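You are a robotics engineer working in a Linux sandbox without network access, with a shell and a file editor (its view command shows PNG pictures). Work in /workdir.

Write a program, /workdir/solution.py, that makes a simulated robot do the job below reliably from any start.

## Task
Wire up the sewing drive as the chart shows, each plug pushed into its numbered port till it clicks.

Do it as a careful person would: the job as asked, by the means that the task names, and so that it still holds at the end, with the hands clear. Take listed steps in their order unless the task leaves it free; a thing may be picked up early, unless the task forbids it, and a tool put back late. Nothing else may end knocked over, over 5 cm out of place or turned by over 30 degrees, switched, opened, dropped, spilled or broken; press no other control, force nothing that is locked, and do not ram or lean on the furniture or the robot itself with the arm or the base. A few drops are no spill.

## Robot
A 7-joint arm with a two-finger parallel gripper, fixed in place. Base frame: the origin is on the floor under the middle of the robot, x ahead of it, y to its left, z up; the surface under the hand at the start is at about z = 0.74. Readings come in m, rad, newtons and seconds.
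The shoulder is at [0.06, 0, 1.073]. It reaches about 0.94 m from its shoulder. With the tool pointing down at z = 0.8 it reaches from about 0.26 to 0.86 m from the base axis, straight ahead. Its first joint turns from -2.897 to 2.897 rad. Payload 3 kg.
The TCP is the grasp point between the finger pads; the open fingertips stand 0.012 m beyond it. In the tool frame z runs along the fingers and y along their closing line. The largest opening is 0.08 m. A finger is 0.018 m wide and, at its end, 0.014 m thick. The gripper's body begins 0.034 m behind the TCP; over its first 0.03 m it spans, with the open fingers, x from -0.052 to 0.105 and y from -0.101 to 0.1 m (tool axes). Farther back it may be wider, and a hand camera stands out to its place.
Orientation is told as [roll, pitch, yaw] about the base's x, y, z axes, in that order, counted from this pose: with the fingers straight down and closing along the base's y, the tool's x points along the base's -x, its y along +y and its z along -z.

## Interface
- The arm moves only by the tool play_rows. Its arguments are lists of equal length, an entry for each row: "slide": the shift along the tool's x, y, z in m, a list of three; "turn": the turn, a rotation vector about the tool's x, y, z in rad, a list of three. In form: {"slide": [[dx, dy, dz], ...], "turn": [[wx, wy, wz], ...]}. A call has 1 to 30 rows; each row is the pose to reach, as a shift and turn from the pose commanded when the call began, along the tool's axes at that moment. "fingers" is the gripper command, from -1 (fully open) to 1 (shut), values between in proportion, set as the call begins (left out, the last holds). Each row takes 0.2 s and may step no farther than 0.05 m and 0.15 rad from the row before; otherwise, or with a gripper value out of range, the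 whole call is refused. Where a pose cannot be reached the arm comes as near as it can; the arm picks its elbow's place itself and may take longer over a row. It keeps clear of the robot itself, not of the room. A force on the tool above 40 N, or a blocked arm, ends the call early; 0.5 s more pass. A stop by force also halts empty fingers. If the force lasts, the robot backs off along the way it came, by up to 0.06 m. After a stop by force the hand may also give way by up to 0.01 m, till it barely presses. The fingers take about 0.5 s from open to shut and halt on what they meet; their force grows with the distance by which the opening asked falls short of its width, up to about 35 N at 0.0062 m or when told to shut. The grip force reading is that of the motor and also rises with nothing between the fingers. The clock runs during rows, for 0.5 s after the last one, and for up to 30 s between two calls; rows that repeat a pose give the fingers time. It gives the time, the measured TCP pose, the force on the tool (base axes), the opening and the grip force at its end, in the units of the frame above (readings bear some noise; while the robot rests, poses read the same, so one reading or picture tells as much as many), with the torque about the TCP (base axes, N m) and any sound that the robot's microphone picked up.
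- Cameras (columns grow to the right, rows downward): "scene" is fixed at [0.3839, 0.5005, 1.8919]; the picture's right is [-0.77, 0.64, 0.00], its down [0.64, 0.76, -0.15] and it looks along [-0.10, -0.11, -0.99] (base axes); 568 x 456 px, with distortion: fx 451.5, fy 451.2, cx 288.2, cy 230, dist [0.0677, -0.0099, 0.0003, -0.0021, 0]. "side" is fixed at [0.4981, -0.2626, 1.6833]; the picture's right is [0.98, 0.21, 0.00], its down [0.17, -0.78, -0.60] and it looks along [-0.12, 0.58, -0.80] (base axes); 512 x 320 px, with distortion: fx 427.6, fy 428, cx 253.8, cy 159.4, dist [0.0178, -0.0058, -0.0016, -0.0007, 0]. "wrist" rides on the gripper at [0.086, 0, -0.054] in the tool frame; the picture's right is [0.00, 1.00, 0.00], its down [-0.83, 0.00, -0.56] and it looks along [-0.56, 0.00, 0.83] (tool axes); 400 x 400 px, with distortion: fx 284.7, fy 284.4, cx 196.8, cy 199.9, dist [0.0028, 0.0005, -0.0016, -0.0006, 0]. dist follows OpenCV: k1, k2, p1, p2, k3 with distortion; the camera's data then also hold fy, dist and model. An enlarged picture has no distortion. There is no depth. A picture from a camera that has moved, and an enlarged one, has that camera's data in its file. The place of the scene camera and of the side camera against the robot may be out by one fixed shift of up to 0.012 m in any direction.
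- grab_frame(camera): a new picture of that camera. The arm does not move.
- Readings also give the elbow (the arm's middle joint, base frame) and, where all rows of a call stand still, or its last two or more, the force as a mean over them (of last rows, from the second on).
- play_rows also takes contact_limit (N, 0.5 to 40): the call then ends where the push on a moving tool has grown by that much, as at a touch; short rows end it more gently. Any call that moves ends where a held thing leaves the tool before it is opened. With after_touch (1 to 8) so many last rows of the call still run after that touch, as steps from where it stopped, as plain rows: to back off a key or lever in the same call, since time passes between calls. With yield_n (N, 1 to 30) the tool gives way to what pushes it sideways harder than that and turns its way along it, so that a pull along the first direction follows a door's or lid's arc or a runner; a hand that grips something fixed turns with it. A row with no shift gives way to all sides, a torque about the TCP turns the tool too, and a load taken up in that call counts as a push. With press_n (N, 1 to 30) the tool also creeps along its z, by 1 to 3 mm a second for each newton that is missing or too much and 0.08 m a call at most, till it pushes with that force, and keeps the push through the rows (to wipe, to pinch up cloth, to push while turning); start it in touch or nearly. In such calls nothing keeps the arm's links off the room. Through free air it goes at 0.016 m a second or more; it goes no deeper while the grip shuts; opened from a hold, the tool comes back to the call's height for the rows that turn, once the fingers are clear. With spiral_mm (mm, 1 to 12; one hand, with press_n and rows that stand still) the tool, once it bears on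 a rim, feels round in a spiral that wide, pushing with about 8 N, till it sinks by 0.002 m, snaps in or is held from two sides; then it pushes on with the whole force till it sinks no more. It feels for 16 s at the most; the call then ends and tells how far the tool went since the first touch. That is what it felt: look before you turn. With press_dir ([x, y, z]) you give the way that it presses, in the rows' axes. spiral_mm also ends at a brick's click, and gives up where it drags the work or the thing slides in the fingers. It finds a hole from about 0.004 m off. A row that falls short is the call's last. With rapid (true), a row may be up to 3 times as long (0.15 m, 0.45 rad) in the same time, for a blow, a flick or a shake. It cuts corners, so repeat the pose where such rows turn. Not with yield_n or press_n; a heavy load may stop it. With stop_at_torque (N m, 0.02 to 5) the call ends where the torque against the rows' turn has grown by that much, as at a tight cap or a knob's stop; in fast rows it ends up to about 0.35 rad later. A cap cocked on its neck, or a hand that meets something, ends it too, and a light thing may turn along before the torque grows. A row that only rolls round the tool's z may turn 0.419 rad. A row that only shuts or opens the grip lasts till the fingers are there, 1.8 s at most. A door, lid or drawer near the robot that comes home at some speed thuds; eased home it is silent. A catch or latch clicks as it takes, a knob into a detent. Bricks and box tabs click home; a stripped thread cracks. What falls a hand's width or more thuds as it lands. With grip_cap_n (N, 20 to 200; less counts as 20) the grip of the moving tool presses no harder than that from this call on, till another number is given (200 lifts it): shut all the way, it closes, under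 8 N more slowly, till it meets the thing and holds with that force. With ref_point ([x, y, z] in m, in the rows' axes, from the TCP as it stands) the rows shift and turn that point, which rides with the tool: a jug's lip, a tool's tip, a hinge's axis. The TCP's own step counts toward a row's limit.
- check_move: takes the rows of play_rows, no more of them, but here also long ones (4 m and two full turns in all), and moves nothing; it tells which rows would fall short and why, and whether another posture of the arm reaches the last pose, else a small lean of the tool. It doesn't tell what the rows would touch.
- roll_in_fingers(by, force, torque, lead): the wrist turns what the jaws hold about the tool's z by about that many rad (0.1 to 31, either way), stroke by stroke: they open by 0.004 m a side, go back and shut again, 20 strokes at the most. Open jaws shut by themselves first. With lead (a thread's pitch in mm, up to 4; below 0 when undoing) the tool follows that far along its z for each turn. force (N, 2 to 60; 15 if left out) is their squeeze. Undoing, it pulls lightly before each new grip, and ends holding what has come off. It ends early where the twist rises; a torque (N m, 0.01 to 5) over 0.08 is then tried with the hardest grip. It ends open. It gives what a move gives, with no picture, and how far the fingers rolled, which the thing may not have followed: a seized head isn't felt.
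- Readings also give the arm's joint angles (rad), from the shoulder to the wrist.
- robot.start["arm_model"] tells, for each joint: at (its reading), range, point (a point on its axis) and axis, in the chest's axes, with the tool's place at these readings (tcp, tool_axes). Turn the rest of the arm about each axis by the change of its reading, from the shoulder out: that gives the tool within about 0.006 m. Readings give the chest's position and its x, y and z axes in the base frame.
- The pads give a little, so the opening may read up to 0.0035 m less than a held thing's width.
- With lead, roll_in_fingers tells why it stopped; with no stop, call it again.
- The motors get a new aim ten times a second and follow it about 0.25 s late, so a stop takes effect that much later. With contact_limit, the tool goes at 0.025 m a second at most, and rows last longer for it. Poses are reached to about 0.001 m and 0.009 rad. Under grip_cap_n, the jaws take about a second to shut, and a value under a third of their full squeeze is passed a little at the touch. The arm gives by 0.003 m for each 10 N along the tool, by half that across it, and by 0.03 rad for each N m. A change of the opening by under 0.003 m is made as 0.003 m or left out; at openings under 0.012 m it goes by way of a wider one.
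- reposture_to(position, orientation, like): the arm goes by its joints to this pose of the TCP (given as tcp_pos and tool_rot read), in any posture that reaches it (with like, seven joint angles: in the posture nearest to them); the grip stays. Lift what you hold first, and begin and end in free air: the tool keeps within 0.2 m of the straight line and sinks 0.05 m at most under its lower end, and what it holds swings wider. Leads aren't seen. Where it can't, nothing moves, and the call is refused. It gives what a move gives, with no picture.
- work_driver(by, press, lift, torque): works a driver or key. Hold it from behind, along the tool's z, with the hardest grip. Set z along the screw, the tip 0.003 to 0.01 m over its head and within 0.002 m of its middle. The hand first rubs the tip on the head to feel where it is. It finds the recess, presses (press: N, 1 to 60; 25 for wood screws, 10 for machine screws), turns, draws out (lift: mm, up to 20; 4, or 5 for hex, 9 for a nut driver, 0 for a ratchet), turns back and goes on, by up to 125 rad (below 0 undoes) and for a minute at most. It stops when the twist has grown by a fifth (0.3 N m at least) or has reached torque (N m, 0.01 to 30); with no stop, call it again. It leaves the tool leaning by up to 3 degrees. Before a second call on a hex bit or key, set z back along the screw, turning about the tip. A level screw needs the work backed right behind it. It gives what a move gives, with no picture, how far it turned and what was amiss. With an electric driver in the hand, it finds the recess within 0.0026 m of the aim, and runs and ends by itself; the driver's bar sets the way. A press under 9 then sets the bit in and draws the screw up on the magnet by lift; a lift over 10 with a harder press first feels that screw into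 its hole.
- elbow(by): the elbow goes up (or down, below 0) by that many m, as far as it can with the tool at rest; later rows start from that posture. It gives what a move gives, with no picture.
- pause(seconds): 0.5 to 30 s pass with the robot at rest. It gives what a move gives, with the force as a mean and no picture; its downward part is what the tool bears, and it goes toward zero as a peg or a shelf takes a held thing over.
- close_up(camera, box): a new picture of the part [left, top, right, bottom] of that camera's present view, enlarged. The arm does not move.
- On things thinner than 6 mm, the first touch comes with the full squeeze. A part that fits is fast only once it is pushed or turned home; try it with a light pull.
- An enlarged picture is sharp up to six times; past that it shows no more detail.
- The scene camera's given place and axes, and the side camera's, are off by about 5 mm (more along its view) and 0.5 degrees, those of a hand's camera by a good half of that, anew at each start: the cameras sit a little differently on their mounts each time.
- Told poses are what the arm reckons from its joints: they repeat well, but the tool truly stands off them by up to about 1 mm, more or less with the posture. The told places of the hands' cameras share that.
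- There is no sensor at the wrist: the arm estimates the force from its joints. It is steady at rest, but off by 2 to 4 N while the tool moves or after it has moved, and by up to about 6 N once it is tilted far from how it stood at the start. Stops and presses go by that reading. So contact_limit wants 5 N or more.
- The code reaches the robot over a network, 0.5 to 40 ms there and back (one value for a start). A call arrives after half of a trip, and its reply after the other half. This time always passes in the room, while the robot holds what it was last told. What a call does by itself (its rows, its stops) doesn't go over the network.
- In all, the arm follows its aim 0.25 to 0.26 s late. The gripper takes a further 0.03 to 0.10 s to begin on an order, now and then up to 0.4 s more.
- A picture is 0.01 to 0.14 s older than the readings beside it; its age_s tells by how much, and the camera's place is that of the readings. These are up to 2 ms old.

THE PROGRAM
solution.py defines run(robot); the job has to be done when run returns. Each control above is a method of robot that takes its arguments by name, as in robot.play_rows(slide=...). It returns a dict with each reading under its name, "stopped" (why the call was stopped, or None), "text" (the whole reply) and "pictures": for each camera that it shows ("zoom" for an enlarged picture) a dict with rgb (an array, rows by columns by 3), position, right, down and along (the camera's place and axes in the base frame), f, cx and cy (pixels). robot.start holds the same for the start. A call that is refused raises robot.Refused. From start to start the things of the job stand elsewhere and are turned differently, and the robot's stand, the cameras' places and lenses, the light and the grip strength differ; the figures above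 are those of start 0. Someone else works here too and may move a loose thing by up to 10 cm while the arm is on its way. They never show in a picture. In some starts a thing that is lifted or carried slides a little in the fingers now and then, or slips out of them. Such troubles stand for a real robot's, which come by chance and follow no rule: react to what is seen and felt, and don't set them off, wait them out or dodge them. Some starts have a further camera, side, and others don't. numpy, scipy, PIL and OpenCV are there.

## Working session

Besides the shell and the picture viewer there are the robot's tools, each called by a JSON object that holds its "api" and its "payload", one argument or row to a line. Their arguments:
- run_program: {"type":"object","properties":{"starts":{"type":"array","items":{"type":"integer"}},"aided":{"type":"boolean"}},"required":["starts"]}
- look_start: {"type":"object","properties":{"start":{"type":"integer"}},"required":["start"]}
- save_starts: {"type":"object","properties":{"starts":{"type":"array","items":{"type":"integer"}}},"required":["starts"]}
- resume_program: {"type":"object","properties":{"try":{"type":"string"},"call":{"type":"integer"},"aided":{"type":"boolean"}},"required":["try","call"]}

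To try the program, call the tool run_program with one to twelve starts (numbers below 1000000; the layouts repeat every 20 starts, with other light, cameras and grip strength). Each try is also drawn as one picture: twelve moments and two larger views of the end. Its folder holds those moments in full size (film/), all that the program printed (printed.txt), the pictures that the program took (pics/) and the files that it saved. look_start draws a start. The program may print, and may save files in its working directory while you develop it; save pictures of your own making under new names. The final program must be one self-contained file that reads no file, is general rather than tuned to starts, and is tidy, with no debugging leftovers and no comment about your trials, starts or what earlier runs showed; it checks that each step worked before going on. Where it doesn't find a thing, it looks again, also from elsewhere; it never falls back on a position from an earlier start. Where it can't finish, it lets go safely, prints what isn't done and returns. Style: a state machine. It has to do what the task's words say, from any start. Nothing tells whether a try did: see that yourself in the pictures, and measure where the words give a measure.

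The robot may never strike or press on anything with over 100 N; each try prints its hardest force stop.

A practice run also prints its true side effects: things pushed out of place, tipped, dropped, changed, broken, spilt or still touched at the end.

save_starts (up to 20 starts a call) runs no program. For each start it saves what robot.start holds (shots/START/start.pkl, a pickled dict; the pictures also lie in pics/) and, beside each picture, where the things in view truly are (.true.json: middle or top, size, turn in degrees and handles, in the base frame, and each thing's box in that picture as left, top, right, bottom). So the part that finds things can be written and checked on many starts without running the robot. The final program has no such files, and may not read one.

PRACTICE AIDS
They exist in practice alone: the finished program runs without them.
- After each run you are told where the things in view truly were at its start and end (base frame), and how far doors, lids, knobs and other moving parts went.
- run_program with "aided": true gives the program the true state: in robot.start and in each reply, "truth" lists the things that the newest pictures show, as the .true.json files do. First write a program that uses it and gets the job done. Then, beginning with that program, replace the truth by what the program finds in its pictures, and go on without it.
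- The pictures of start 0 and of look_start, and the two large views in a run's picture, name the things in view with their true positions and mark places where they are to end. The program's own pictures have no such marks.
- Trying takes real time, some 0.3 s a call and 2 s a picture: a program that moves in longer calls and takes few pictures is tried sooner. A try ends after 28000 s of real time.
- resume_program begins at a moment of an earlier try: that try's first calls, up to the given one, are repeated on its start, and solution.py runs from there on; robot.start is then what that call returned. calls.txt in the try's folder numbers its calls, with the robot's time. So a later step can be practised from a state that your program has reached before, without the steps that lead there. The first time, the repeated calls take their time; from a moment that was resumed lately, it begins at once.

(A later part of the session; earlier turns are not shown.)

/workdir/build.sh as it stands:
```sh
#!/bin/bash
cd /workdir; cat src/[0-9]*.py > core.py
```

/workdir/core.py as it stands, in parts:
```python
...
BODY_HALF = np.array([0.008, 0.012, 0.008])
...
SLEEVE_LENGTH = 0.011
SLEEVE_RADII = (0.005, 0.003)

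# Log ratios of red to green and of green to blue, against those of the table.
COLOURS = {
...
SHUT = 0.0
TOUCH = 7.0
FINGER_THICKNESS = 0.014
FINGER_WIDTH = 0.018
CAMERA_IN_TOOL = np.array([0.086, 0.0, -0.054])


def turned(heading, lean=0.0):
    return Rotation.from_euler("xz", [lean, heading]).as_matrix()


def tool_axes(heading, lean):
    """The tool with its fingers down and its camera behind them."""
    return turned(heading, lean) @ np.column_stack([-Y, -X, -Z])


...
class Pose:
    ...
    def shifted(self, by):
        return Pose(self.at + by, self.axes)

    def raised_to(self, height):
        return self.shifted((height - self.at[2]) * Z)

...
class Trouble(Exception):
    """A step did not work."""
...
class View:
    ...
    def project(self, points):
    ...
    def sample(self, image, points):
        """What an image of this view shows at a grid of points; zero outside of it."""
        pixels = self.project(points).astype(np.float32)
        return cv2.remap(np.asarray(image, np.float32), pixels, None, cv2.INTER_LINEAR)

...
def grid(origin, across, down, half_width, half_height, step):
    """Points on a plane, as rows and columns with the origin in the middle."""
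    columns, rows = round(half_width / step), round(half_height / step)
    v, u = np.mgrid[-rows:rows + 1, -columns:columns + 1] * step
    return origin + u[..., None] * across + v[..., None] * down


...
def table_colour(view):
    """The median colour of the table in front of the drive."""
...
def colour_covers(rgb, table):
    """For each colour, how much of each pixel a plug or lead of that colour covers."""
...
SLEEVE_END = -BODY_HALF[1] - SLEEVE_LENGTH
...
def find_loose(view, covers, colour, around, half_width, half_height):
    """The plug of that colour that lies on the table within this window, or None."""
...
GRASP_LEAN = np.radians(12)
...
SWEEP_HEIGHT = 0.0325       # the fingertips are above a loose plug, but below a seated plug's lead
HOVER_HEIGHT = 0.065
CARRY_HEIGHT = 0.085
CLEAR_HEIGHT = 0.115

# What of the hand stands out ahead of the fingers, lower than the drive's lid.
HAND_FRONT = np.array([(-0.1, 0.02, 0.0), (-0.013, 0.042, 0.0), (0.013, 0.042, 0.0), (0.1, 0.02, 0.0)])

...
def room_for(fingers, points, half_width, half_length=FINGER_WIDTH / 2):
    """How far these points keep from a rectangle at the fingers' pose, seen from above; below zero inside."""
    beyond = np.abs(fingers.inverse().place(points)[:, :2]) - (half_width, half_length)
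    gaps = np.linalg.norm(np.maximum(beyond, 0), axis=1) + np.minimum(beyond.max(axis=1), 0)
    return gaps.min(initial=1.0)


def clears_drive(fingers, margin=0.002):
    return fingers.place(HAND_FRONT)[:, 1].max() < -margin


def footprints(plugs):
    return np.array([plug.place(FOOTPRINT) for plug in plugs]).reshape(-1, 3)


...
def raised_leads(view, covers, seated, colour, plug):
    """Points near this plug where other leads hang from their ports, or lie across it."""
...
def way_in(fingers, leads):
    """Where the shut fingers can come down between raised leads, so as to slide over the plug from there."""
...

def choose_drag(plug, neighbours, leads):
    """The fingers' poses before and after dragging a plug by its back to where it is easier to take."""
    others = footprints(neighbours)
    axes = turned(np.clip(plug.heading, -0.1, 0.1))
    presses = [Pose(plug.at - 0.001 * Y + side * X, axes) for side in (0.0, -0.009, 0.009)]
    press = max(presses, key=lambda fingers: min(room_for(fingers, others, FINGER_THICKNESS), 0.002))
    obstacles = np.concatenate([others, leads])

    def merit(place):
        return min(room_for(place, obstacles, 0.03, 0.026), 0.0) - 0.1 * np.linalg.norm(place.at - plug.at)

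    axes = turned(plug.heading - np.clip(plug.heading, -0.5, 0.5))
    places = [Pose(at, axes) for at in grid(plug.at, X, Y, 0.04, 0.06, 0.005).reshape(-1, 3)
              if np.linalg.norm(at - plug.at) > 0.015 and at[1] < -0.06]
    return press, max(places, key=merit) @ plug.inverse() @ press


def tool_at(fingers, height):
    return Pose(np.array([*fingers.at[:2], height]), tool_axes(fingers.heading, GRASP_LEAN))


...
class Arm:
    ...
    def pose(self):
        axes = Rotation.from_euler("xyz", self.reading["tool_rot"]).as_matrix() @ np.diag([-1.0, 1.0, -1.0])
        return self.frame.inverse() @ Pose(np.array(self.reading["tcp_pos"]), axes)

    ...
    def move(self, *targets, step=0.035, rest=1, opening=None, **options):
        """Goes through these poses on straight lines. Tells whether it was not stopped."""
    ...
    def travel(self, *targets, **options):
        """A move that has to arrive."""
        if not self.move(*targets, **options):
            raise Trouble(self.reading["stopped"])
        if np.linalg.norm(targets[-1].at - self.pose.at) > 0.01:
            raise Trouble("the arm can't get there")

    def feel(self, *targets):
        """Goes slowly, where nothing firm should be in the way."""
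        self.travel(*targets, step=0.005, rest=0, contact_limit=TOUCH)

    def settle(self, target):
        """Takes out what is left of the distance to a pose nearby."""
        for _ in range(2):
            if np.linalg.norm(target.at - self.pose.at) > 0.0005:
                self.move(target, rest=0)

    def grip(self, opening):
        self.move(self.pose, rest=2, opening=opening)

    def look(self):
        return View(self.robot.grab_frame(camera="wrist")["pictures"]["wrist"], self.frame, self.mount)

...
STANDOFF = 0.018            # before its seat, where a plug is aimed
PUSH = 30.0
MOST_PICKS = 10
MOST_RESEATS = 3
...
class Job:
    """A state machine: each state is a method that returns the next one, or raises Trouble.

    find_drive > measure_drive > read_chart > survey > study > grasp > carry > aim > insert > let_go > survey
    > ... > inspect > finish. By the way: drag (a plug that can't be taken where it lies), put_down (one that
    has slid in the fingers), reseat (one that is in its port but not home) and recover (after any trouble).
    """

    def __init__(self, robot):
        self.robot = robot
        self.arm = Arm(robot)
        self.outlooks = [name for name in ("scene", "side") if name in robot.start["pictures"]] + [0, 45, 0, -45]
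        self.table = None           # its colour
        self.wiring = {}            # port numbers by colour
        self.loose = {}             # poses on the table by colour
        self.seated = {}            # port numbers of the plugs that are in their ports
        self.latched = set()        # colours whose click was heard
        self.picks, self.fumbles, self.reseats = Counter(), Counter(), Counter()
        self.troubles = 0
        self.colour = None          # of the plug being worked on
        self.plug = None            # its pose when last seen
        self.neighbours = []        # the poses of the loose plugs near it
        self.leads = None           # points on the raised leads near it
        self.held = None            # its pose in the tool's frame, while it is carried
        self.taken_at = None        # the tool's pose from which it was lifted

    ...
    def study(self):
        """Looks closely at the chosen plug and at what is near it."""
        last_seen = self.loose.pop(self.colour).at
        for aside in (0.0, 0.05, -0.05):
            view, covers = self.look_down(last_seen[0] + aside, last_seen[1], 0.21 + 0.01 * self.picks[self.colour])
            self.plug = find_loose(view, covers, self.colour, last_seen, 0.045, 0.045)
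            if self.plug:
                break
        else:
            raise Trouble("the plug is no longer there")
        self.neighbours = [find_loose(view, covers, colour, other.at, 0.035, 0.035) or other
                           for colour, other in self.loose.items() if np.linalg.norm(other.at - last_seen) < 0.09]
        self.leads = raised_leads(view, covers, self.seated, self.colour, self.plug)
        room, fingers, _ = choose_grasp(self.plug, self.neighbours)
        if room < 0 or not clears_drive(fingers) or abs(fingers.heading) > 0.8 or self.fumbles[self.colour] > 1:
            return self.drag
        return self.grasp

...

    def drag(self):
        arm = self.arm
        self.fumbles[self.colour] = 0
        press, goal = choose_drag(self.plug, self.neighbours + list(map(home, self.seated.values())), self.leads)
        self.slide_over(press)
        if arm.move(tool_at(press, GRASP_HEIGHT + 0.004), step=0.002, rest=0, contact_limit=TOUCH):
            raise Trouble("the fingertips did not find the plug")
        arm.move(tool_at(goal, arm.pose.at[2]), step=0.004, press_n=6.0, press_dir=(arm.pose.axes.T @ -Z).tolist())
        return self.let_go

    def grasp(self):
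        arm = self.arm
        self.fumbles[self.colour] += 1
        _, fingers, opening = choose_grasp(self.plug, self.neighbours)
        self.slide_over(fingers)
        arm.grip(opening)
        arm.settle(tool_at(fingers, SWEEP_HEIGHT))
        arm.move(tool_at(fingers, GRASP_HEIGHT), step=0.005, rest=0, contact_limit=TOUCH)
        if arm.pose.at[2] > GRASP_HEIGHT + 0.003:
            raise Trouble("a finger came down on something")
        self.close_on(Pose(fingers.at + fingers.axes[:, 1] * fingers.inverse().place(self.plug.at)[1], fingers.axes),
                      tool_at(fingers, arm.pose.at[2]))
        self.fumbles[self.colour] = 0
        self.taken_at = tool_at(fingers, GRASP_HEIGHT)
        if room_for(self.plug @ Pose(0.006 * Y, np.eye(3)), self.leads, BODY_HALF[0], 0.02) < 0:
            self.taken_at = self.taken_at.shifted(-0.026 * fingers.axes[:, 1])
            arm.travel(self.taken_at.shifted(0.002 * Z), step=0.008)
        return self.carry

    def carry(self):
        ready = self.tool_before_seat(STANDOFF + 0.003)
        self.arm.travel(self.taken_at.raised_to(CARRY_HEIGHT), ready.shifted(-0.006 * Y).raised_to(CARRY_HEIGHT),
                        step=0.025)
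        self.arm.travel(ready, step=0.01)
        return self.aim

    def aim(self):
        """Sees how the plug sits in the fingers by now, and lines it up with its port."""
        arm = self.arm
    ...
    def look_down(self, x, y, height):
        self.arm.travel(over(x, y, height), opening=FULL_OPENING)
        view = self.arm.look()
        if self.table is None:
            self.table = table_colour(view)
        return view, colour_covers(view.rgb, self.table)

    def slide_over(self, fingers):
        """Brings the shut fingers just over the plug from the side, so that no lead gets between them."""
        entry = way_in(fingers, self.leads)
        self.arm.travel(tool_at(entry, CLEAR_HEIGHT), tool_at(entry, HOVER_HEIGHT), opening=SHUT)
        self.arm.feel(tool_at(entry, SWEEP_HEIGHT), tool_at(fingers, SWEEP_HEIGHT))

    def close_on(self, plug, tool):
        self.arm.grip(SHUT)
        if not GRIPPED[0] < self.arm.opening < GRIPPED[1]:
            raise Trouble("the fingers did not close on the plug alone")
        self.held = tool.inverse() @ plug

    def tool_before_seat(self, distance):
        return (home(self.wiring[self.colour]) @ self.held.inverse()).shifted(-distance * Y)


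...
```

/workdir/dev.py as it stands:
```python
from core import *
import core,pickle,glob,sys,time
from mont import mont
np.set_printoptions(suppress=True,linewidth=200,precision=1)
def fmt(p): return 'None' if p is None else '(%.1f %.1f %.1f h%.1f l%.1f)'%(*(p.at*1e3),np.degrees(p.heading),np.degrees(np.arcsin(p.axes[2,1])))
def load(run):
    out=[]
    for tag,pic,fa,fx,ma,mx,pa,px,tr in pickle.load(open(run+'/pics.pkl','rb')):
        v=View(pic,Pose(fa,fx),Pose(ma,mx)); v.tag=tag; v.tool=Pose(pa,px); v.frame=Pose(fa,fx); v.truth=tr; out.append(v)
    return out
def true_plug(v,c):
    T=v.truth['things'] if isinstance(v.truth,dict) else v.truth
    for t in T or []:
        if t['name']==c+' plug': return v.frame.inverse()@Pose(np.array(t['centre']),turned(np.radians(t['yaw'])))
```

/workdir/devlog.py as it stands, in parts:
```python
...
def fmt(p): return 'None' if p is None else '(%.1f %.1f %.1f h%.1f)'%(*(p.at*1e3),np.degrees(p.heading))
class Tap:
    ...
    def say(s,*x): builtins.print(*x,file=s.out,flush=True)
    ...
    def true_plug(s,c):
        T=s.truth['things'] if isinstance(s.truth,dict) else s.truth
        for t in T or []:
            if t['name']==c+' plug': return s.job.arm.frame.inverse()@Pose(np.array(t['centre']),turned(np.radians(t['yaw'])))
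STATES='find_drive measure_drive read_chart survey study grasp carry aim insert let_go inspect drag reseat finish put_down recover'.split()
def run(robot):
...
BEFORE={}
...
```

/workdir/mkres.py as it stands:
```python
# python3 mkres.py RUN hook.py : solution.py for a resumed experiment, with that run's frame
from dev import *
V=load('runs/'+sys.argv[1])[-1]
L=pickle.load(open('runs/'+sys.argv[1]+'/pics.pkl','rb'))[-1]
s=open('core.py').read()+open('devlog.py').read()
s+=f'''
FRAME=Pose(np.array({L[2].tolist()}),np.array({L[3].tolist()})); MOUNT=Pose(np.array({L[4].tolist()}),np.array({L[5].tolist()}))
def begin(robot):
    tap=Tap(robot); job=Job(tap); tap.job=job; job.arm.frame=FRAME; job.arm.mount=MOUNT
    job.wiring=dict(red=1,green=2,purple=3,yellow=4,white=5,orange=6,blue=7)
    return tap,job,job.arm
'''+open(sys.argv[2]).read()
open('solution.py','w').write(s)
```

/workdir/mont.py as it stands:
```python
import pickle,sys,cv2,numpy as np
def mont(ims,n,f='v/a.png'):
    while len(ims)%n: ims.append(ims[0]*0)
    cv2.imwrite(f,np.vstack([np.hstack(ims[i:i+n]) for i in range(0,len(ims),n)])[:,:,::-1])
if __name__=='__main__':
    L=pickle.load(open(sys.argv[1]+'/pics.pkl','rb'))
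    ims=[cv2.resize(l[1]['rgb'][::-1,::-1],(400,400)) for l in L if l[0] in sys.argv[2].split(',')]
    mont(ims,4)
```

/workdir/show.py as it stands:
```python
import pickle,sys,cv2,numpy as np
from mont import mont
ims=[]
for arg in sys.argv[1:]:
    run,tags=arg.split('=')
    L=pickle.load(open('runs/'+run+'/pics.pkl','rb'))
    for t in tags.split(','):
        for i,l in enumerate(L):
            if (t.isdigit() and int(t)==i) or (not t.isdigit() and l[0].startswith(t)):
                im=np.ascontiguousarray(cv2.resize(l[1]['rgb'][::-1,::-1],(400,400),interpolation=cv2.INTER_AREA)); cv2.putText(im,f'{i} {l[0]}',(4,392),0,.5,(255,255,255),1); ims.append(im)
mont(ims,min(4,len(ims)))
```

View /workdir/v/a.png

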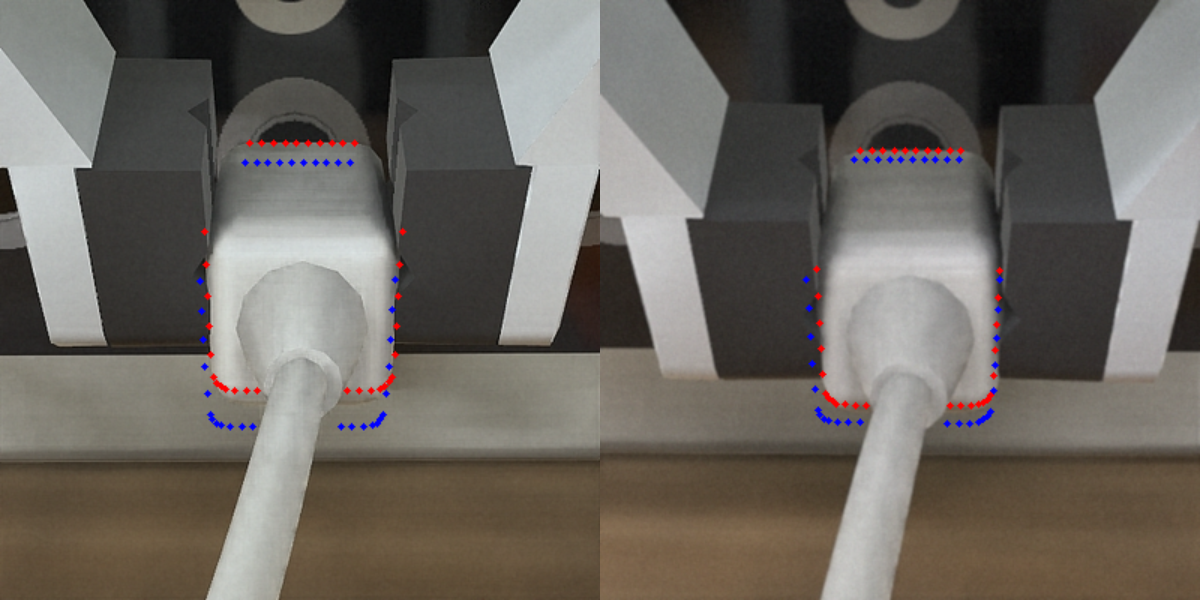

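```bash
cd /workdir && cat > h_drag.py <<'E'
def run(robot):
    tap,job,a=begin(robot); job.colour='red'; a.asked_opening=SHUT
    a.look()
    p=a.pose
    for i in range(3):
        a.move(Pose(np.array([p.at[0],p.at[1]-0.012*(i+1),a.pose.at[2]]),p.axes),step=0.004,press_n=6.0,press_dir=(a.pose.axes.T@-Z).tolist()); a.look()
    a.move(a.pose.shifted(0.01*Z)); a.look()
    pickle.dump(tap.pics,open('pics.pkl','wb'))
E
python3 mkres.py 015_start30 h_drag.py
```

```text
(no output)
```

{"api": "resume_program", "payload": {
  "try": "015_start30",
  "call": 80,
  "aided": true
}}

```text
start 30: the program ran to its end; ended at 126 s after 9 calls; force stops 0; side effects: none; picture: runs/016_start30/film.png
truly, at the start (base frame, m): red lead middle [0.58, 0.245, 0.744]; red plug middle [0.635, 0.201, 0.748], turned -83.0 degrees; yellow lead middle [0.554, 0.243, 0.744]; yellow plug middle [0.633, 0.128, 0.748], turned -88.0 degrees; green lead middle [0.499, 0.28, 0.743]; green plug middle [0.559, 0.109, 0.748], turned -96.0 degrees; white lead middle [0.49, 0.294, 0.743]; white plug middle [0.623, 0.077, 0.748], turned -92.0 degrees; blue lead middle [0.554, -0.16, 0.744]; blue plug middle [0.559, -0.111, 0.748], turned -97.0 degrees; orange lead middle [0.519, -0.185, 0.743]; orange plug middle [0.571, -0.057, 0.748], turned -96.0 degrees; purple lead middle [0.506, -0.209, 0.743]; purple plug middle [0.616, -0.018, 0.748], turned -91.0 degrees
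truly, at the end (base frame, m): red lead middle [0.58, 0.238, 0.744]; red plug middle [0.633, 0.197, 0.748], turned -77.0 degrees; yellow lead middle [0.582, 0.191, 0.757]; yellow plug middle [0.669, 0.05, 0.781], turned -89.0 degrees; green lead middle [0.5, 0.28, 0.743]; green plug middle [0.561, 0.109, 0.748], turned -96.0 degrees; white lead middle [0.52, 0.268, 0.749]; white plug middle [0.669, 0.015, 0.78], turned -90.0 degrees; blue lead middle [0.554, -0.16, 0.744]; blue plug middle [0.559, -0.111, 0.748], turned -97.0 degrees; orange lead middle [0.519, -0.185, 0.743]; orange plug middle [0.571, -0.057, 0.748], turned -96.0 degrees; purple lead middle [0.544, -0.151, 0.752]; purple plug middle [0.669, 0.085, 0.78], turned -90.0 degrees; wiring chart middle [0.889, 0.046, 0.873], turned -90.0 degrees
```

```bash
cd /workdir && d=$(ls -d runs/016*); cat $d/out.txt; python3 show.py ${d#runs/}=0,1,3,4
```

```text
   #1 pic 0 true (-150.4 -41.5 9.2 h14.7)
   #2 t122 [-148.5  -53.5   30.6] F [-2.3 -1.   6.1] w0.0  press_n
   #3 pic 1 true (-150.4 -43.5 9.2 h14.7)
   #4 t124 [-150.1  -65.4   28.9] F [-1.7 -1.4  5.4] w0.0  press_n
   #5 pic 2 true (-149.5 -47.5 9.2 h13.7)
   #6 t125 [-149.   -78.7   23.6] F [-2.2 -0.3  0.3] w0.0  press_n
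   #7 pic 3 true (-147.4 -45.5 9.2 h11.7)
   #8 t126 [-149.2  -78.7   34.1] F [-1.7 -1.1 -1. ] w0.0 
   #9 pic 4 true (-147.4 -45.5 9.2 h11.7)
```

View /workdir/v/a.png

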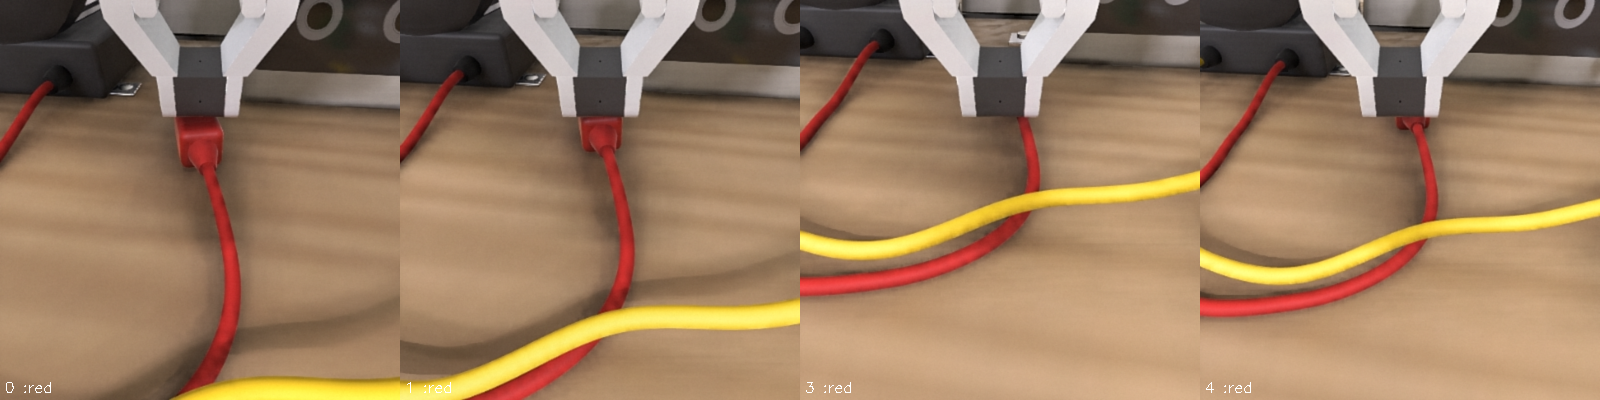

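```bash
cd /workdir && cp -r src src_v1 && python3 - <<'E'
p='src/60_plan.py'; s=open(p).read()
a=s.index('def choose_drag'); b=s.index('def tool_at')
s=s[:a]+'''def trace_lead(view, covers, colour, plug):
    """Poses along what shows of a loose plug's lead, from its sleeve on, each headed toward the plug."""
    place, found = plug @ Pose((SLEEVE_END + 0.005) * Y, np.eye(3)), []
    for height in np.interp(np.arange(20), (0, 8), (BODY_HALF[2], LEAD_RADIUS)):
        place = place.raised_to(height)
        if view.sample(covers[colour], grid(place.at, X, Y, 0.003, 0.003, 0.001)).max() > 0.5:
            found.append(place)
        bends = np.linspace(-0.6, 0.6, 25)
        ways = np.array([-turned(place.heading + bend)[:, 1] for bend in bends])
        weights = view.sample(covers[colour], place.at + np.multiply.outer((0.006, 0.009, 0.012), ways)).mean(axis=0)
        axes = turned(place.heading + np.average(bends, weights=weights ** 2 + 0.001))
        place = Pose(place.at - 0.006 * axes[:, 1], axes)
    return found


def choose_tow(view, covers, colour, plug, neighbours, leads):
    """The fingers' poses before and after towing a plug by its lead to where it is easier to take."""
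    table = grid(plug.at * (1, 1, 0) - 0.05 * Y + LEAD_RADIUS * Z, X, Y, 0.1, 0.1, 0.002)
    others = np.max([view.sample(cover, table) for other, cover in covers.items() if other != colour], axis=0)
    obstacles = np.concatenate([footprints(neighbours), table[others > 0.6]])

    def ease(pinch):
        room = room_for(pinch, obstacles, PINCH_OPENING / 2 + FINGER_THICKNESS)
        return min(room, 0.002) - 0.05 * np.linalg.norm(pinch.at - plug.at)

    pinches = [Pose(place.at, turned(np.clip(place.heading, -0.5, 0.5))) for place in
               trace_lead(view, covers, colour, plug) if abs(place.heading) < 1.0]
    pinch = max((pinch for pinch in pinches if clears_drive(pinch, 0.015)), key=ease, default=None)
    if pinch is None:
        raise Trouble("there is no place to take its lead")
    hindrances = np.concatenate([footprints(neighbours), leads])
    pull = max((-TOW_LENGTH * turned(heading)[:, 1] for heading in (0.0, -0.6, 0.6)),
               key=lambda pull: min(room_for(plug.shifted(pull), hindrances, 0.026), 0.0))
    return pinch, Pose(pinch.at + pull, turned(0.0))


def tool_at(fingers, height, lean=GRASP_LEAN):
    return Pose(np.array([*fingers.at[:2], height]), tool_axes(fingers.heading, lean))


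'''
s=s.replace("CLEAR_HEIGHT = 0.115\n","CLEAR_HEIGHT = 0.115\nPINCH_OPENING = 0.016\nTOW_LENGTH = 0.035\n")
open(p,'w').write(s)

p='src/10_head.py'; s=open(p).read()
s=s.replace("SLEEVE_RADII = (0.005, 0.003)\n","SLEEVE_RADII = (0.005, 0.003)\nLEAD_RADIUS = 0.002\n")
s=s.replace("FINGER_WIDTH = 0.018\n","FINGER_WIDTH = 0.018\nFINGERTIP = 0.012\n")
open(p,'w').write(s)

p='src/80_job.py'; s=open(p).read()
a=s.index('    def drag(self)'); b=s.index('    def grasp(self)')
s=s[:a]+'''    def tow(self):
        arm = self.arm
        self.fumbles[self.colour] = 0
        pinch, goal = self.towing
        self.slide_over(pinch, PINCH_OPENING, 0.0)
        arm.move(tool_at(pinch, FINGERTIP - 0.003, 0.0), step=0.002, rest=0, contact_limit=TOUCH)
        arm.grip(SHUT)
        if not arm.holding:
            raise Trouble("the fingers missed the lead")
        arm.feel(arm.pose.shifted(0.003 * Z), tool_at(goal, arm.pose.at[2] + 0.003, 0.0))
        return self.let_go

'''+s[b:]
s=s.replace("            return self.drag\n","""            self.towing = choose_tow(view, covers, self.colour, self.plug, self.neighbours, self.leads)
            return self.tow
""")
s=s.replace("""        self.slide_over(fingers)
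        arm.grip(opening)
        arm.settle(tool_at(fingers, SWEEP_HEIGHT))
""","""        self.slide_over(fingers, opening, GRASP_LEAN)
""")
a=s.index('    def slide_over'); b=s.index('    def close_on')
s=s[:a]+'''    def slide_over(self, fingers, opening, lean):
        """Brings the shut fingers in low from the side and opens them there, so that no raised lead gets between."""
        arm = self.arm
        entry = way_in(fingers, self.leads)
        arm.travel(tool_at(entry, CLEAR_HEIGHT, lean), tool_at(entry, HOVER_HEIGHT, lean), opening=SHUT)
        arm.feel(tool_at(entry, SWEEP_HEIGHT, lean), tool_at(fingers, SWEEP_HEIGHT, lean))
        arm.grip(opening)
        arm.settle(tool_at(fingers, SWEEP_HEIGHT, lean))

'''+s[b:]
s=s.replace("        self.held = None            #","        self.towing = None          # where its lead is to be pinched, and pulled to\n        self.held = None            #")
s=s.replace("drag (a plug","tow (a plug")
a=s.index('    def carry'); b=s.index('    def aim')
s=s[:a]+'''    def carry(self):
        ready = self.tool_before_seat(STANDOFF + 0.003).shifted(ABOVE_RING * Z)
        way = self.taken_at.raised_to(CARRY_HEIGHT), ready.shifted(-0.006 * Y).raised_to(CARRY_HEIGHT)
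        may_snag = room_for(self.plug, self.leads, 0.025, 0.03) < 0
        self.arm.travel(*way, step=0.025, **({"contact_limit": SNAG} if may_snag else {}))
        self.arm.travel(ready, step=0.01)
        return self.aim

'''+s[b:]
s=s.replace("PUSH = 30.0\n","ABOVE_RING = 0.011          # over its seat, where a held plug shows against the drive's black face\nPUSH = 30.0\nSNAG = 12.0\n")
open(p,'w').write(s)
E
sed -i 's/inspect drag reseat/inspect tow reseat/' devlog.py
cat > h_drop.py <<'E'

def _drop(job,tap):
    global RNG
    if job.colour in DROPPED: return
    DROPPED.add(job.colour)
    if RNG is None: RNG=np.random.default_rng(int(tap.start['pictures']['wrist']['rgb'].sum())%100000)
    a=job.arm; ready=job.tool_before_seat(STANDOFF+0.003).shifted(ABOVE_RING*Z)
    P=[job.taken_at.raised_to(CARRY_HEIGHT), ready.shifted(-0.006*Y).raised_to(CARRY_HEIGHT), ready, job.tool_before_seat(STANDOFF)]
    u=RNG.choice([RNG.uniform(0,1),RNG.uniform(1,3)]); k=int(u); f=u-k
    last=Pose(P[k].at*(1-f)+P[k+1].at*f,P[k+1].axes)
    def carry():
        job.carry=old
        a.travel(*P[:k+1],last,step=0.025); a.grip(0.024); a.look(); a.grip(SHUT)
        tap.say('   * drop %s u=%.1f ->'%(job.colour,u),fmt(tap.true_plug(job.colour))); raise Trouble('x')
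    old=job.carry; carry()
RNG=None; DROPPED=set(); BEFORE['carry']=_drop
_p=print
def print(*a):
    if not a[0].endswith(': x'): _p(*a)
E
./build.sh; cat core.py devlog.py h_drop.py > solution.py; python3 - <<'E'
from dev import *
ims=[]
for run,idx in (('014_start16',18),('014_start19',22),('014_start19',18),('015_start30',18),('014_start6',None),('015_start13',None),('015_start14',None),('015_start12',None)):
    V=load('runs/'+run); tab=table_colour(next(v for v in V if v.tag.startswith('survey')))
    v=V[idx] if idx else next(v for v in V if v.tag=='study:white'); c=v.tag.split(':')[1]
    cov=colour_covers(v.rgb,tab); t=true_plug(v,c); p=find_loose(v,cov,c,t.at,.045,.045)
    t0=time.time(); path=trace_lead(v,cov,c,p); pinch,goal=choose_tow(v,cov,c,p,[],np.zeros((0,3))); print(run,len(path),fmt(p),fmt(pinch),fmt(goal),round(time.time()-t0,2))
    im=v.rgb.copy()
    for q in v.project([x.at for x in path]): cv2.circle(im,(int(q[0]),int(q[1])),1,(0,0,0),-1)
    cv2.polylines(im,[v.project(pinch.place([(-.022,-.009,0),(.022,-.009,0),(.022,.009,0),(-.022,.009,0)])).astype(np.int32)],True,(0,255,255),1)
    ims.append(np.ascontiguousarray(im[::-1,::-1]))
mont(ims,4)
E
```

```text
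014_start16 9 (-100.9 -46.2 8.0 h-4.1 l0.0) (-103.2 -129.5 2.0 h-5.2 l0.0) (-103.2 -164.5 2.0 h-0.0 l0.0) 0.02
014_start19 15 (-84.2 -28.8 8.0 h-2.6 l0.0) (-71.5 -112.1 2.0 h-28.6 l0.0) (-71.5 -147.1 2.0 h-0.0 l0.0) 0.02
014_start19 11 (-98.2 -49.8 8.0 h-3.5 l0.0) (-98.0 -127.5 2.0 h6.1 l0.0) (-98.0 -162.5 2.0 h-0.0 l0.0) 0.02
015_start30 13 (-149.2 -41.6 8.0 h16.0 l0.0) (-140.5 -70.3 6.5 h18.0 l0.0) (-140.5 -105.3 6.5 h-0.0 l0.0) 0.02
014_start6 12 (-7.5 -121.9 8.0 h2.8 l0.0) (-6.6 -145.9 7.2 h-0.0 l0.0) (-6.6 -180.9 7.2 h-0.0 l0.0) 0.02
015_start13 12 (-0.5 -93.6 8.0 h-0.1 l0.0) (-0.5 -111.6 8.0 h-0.1 l0.0) (-0.5 -146.6 8.0 h-0.0 l0.0) 0.02
015_start14 11 (0.4 -85.3 8.0 h-1.3 l0.0) (0.0 -103.3 8.0 h-1.3 l0.0) (0.0 -138.3 8.0 h-0.0 l0.0) 0.02
015_start12 12 (1.6 -70.7 8.0 h-4.9 l0.0) (0.1 -88.6 8.0 h-4.9 l0.0) (0.1 -123.6 8.0 h-0.0 l0.0) 0.02
```

View /workdir/v/a.png

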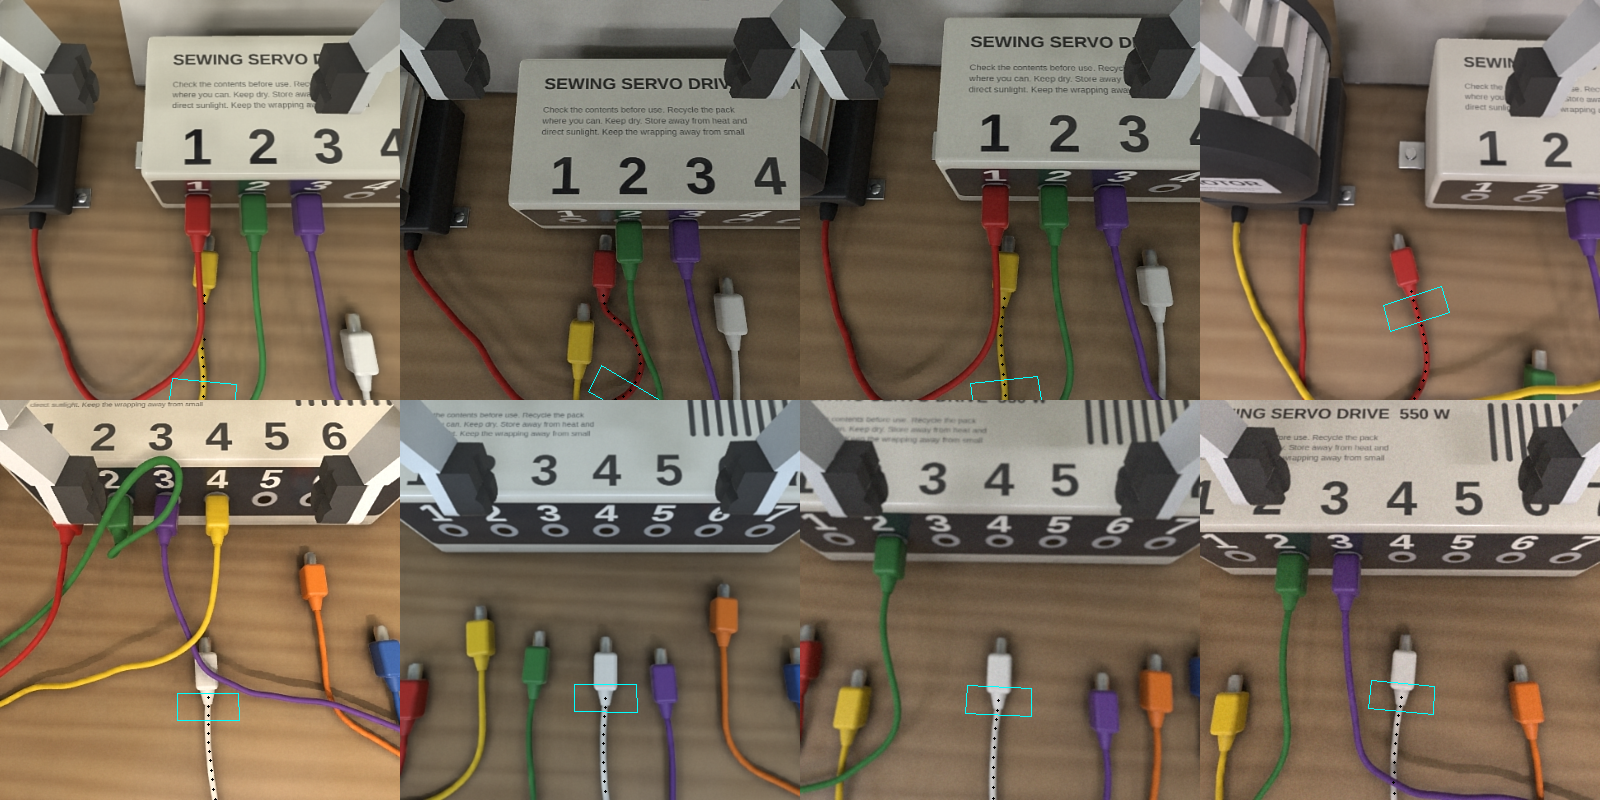

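```bash
cd /workdir && python3 - <<'E'
p='src/60_plan.py'; s=open(p).read()
s=s.replace("plug @ Pose((SLEEVE_END + 0.005) * Y, np.eye(3)), []","plug @ Pose((SLEEVE_END - 0.001) * Y, np.eye(3)), []")
s=s.replace("from its sleeve on,","from its sleeve's end on,")
s=s.replace("np.interp(np.arange(20), (0, 8),","np.interp(np.arange(18), (0, 8),")
s=s.replace("grid(plug.at * (1, 1, 0) - 0.05 * Y + LEAD_RADIUS * Z, X, Y, 0.1, 0.1, 0.002)","grid(plug.raised_to(LEAD_RADIUS).at - 0.06 * Y, X, Y, 0.1, 0.1, 0.002)")
open(p,'w').write(s)
p='src/80_job.py'; s=open(p).read()
s=s.replace("""            self.towing = choose_tow(view, covers, self.colour, self.plug, self.neighbours, self.leads)
""","")
s=s.replace("        self.towing = None          # where its lead is to be pinched, and pulled to\n","")
s=s.replace("""        pinch, goal = self.towing
""","""        view, covers = self.look_down(self.plug.at[0], self.plug.at[1] - 0.07, 0.24)
        pinch, goal = choose_tow(view, covers, self.colour, self.plug, self.neighbours, self.leads)
        self.leads = raised_leads(view, covers, self.seated, self.colour, pinch.raised_to(BODY_HALF[2]))
""")
open(p,'w').write(s)
E
./build.sh; cat core.py devlog.py h_drop.py > solution.py; python3 show.py 014_start6=survey,aim:green | head; grep -A30 -m1 'study green' runs/014_start6/out.txt | cut -c1-120
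```

```text
study green
   #34 t52 [-36.7   9.4 139.4] F [-0.6 -1.  -1.3] w80.0  fingers
   #35 pic 10 true (-36.3 -50.9 9.9 h4.7)
   plug (-35.9 -52.8 8.0 h4.8) 
grasp green
   #36 t55 [-36.3 -55.5  64.8] F [-2.1 -1.1 -1.2] w0.0  fingers
   #37 t57 [-35.8 -55.9  32.7] F [-1.1 -2.2 -0.6] w0.0  contact_limit
   #38 t58 [-35.8 -55.9  32.7] F [-0.9 -2.2 -0.6] w22.0  fingers
   #39 t59 [-36.2 -55.6  18.8] F [-1.4 -3.5  0.1] w22.0  contact_limit
   #40 t61 [-36.2 -55.6  18.7] F [-1.1 -3.5  0. ] w15.2  fingers
carry green
   #41 t62 [-69.4 -42.7  85.1] F [ 0.4 -0.1 -2.3] w15.2 
   #42 t64 [-69.8 -35.2  50.9] F [-1.4 -1.3 -0.9] w15.2 
aim green
   #43 pic 11 true (-70.1 -30.9 42.9 h-0.3)
   #44 pic 12 true (-70.1 -30.9 42.9 h-0.3)
   #45 t65 [-70.8 -34.9  51. ] F [-0.8 -1.6  0.8] w15.2 
   #46 t66 [-70.  -33.5  50.8] F [-0.1 -1.6 -1.4] w15.2 
   #47 t67 [-70.5 -35.   51. ] F [ 0.3 -0.4 -0.7] w15.2 
   plug (-70.1 -30.6 39.9 h-0.4) tool lean 11.3
insert green
   #48 t72 [-69.7 -15.7  50.6] F [  0.9 -12.7  -1. ] w15.2 heard: snap  contact_limit
let_go green
   #49 t73 [-69.7 -15.7  50.5] F [-0.5 -6.9 -1.4] w15.2 
   #50 t75 [-69.7 -15.7  50.5] F [-1.5 -2.9 -2. ] w21.2  fingers
   #51 t77 [-70.6 -13.9 115.7] F [-0.  -1.4 -1.7] w21.2 
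survey green
   #52 t78 [ 2.000e-01 -5.800e+01  2.797e+02] F [ 0.2 -2.5 -1.2] w80.0  fingers
   #53 pic 13 true (-70.0 -11.1 41.9 h-0.3)
study purple
   #54 t81 [  5.6  12.3 139.4] F [-0.  -1.  -0.8] w80.0  fingers
```

View /workdir/v/a.png

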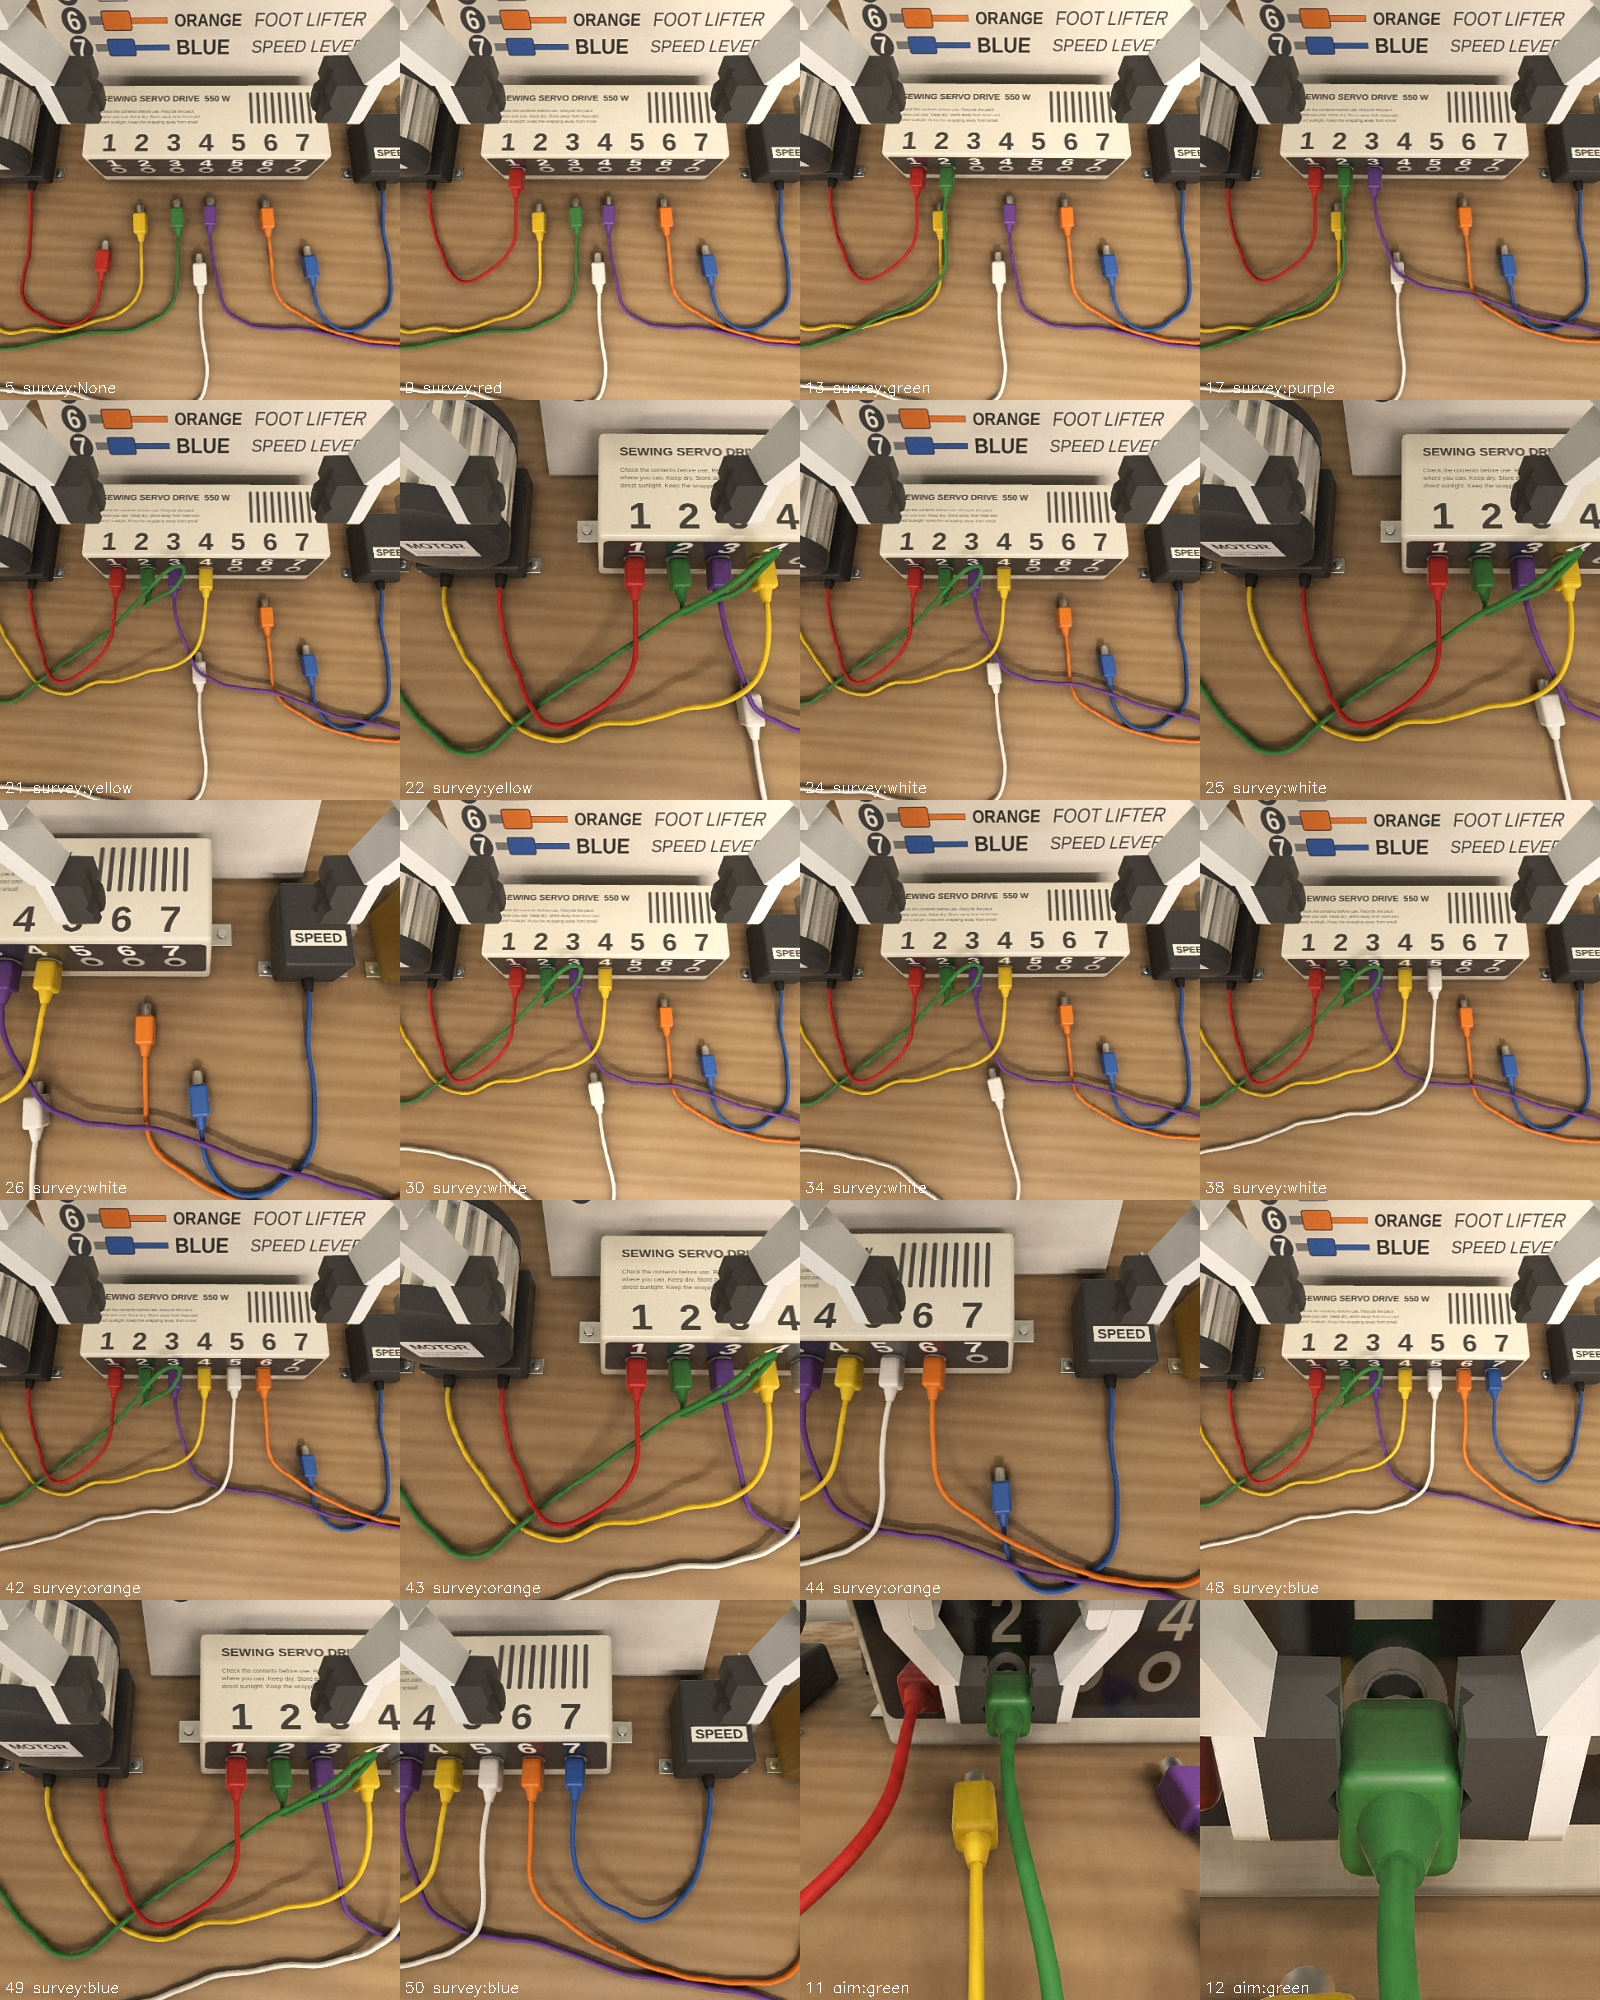

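{"api": "run_program", "payload": {
  "starts": [2],
  "aided": true
}}

```text
start 2: the program ran to its end; ended at 468 s after 330 calls; force stops 0; side effects: none; picture: runs/017_start2/film.png
truly, at the start (base frame, m): red lead middle [0.252, 0.468, 0.744]; red plug middle [0.303, 0.44, 0.748], turned -41.0 degrees; yellow lead middle [0.223, 0.461, 0.744]; yellow plug middle [0.338, 0.427, 0.748], turned -49.0 degrees; green lead middle [0.2, 0.453, 0.743]; green plug middle [0.378, 0.404, 0.748], turned -45.0 degrees; white lead middle [0.176, 0.446, 0.743]; white plug middle [0.43, 0.348, 0.748], turned -44.0 degrees; blue lead middle [0.557, 0.169, 0.744]; blue plug middle [0.536, 0.219, 0.748], turned -39.0 degrees; orange lead middle [0.547, 0.143, 0.743]; orange plug middle [0.522, 0.29, 0.748], turned -47.0 degrees; purple lead middle [0.542, 0.107, 0.743]; purple plug middle [0.476, 0.331, 0.748], turned -40.0 degrees; wiring chart middle [0.613, 0.562, 0.873], turned -49.0 degrees
truly, at the end (base frame, m): red lead middle [0.306, 0.468, 0.758]; red plug middle [0.399, 0.477, 0.781], turned -45.0 degrees; yellow lead middle [0.316, 0.437, 0.753]; yellow plug middle [0.473, 0.402, 0.78], turned -45.0 degrees; green lead middle [0.23, 0.466, 0.748]; green plug middle [0.424, 0.452, 0.78], turned -45.0 degrees; white lead middle [0.211, 0.46, 0.747]; white plug middle [0.498, 0.378, 0.779], turned -45.0 degrees; blue lead middle [0.538, 0.236, 0.758]; blue plug middle [0.547, 0.328, 0.781], turned -45.0 degrees; orange lead middle [0.541, 0.185, 0.752]; orange plug middle [0.523, 0.353, 0.781], turned -45.0 degrees; purple lead middle [0.52, 0.18, 0.748]; purple plug middle [0.448, 0.427, 0.779], turned -45.0 degrees; wiring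 chart middle [0.613, 0.562, 0.873], turned -49.0 degrees
done: all plugs are home in their ports
```

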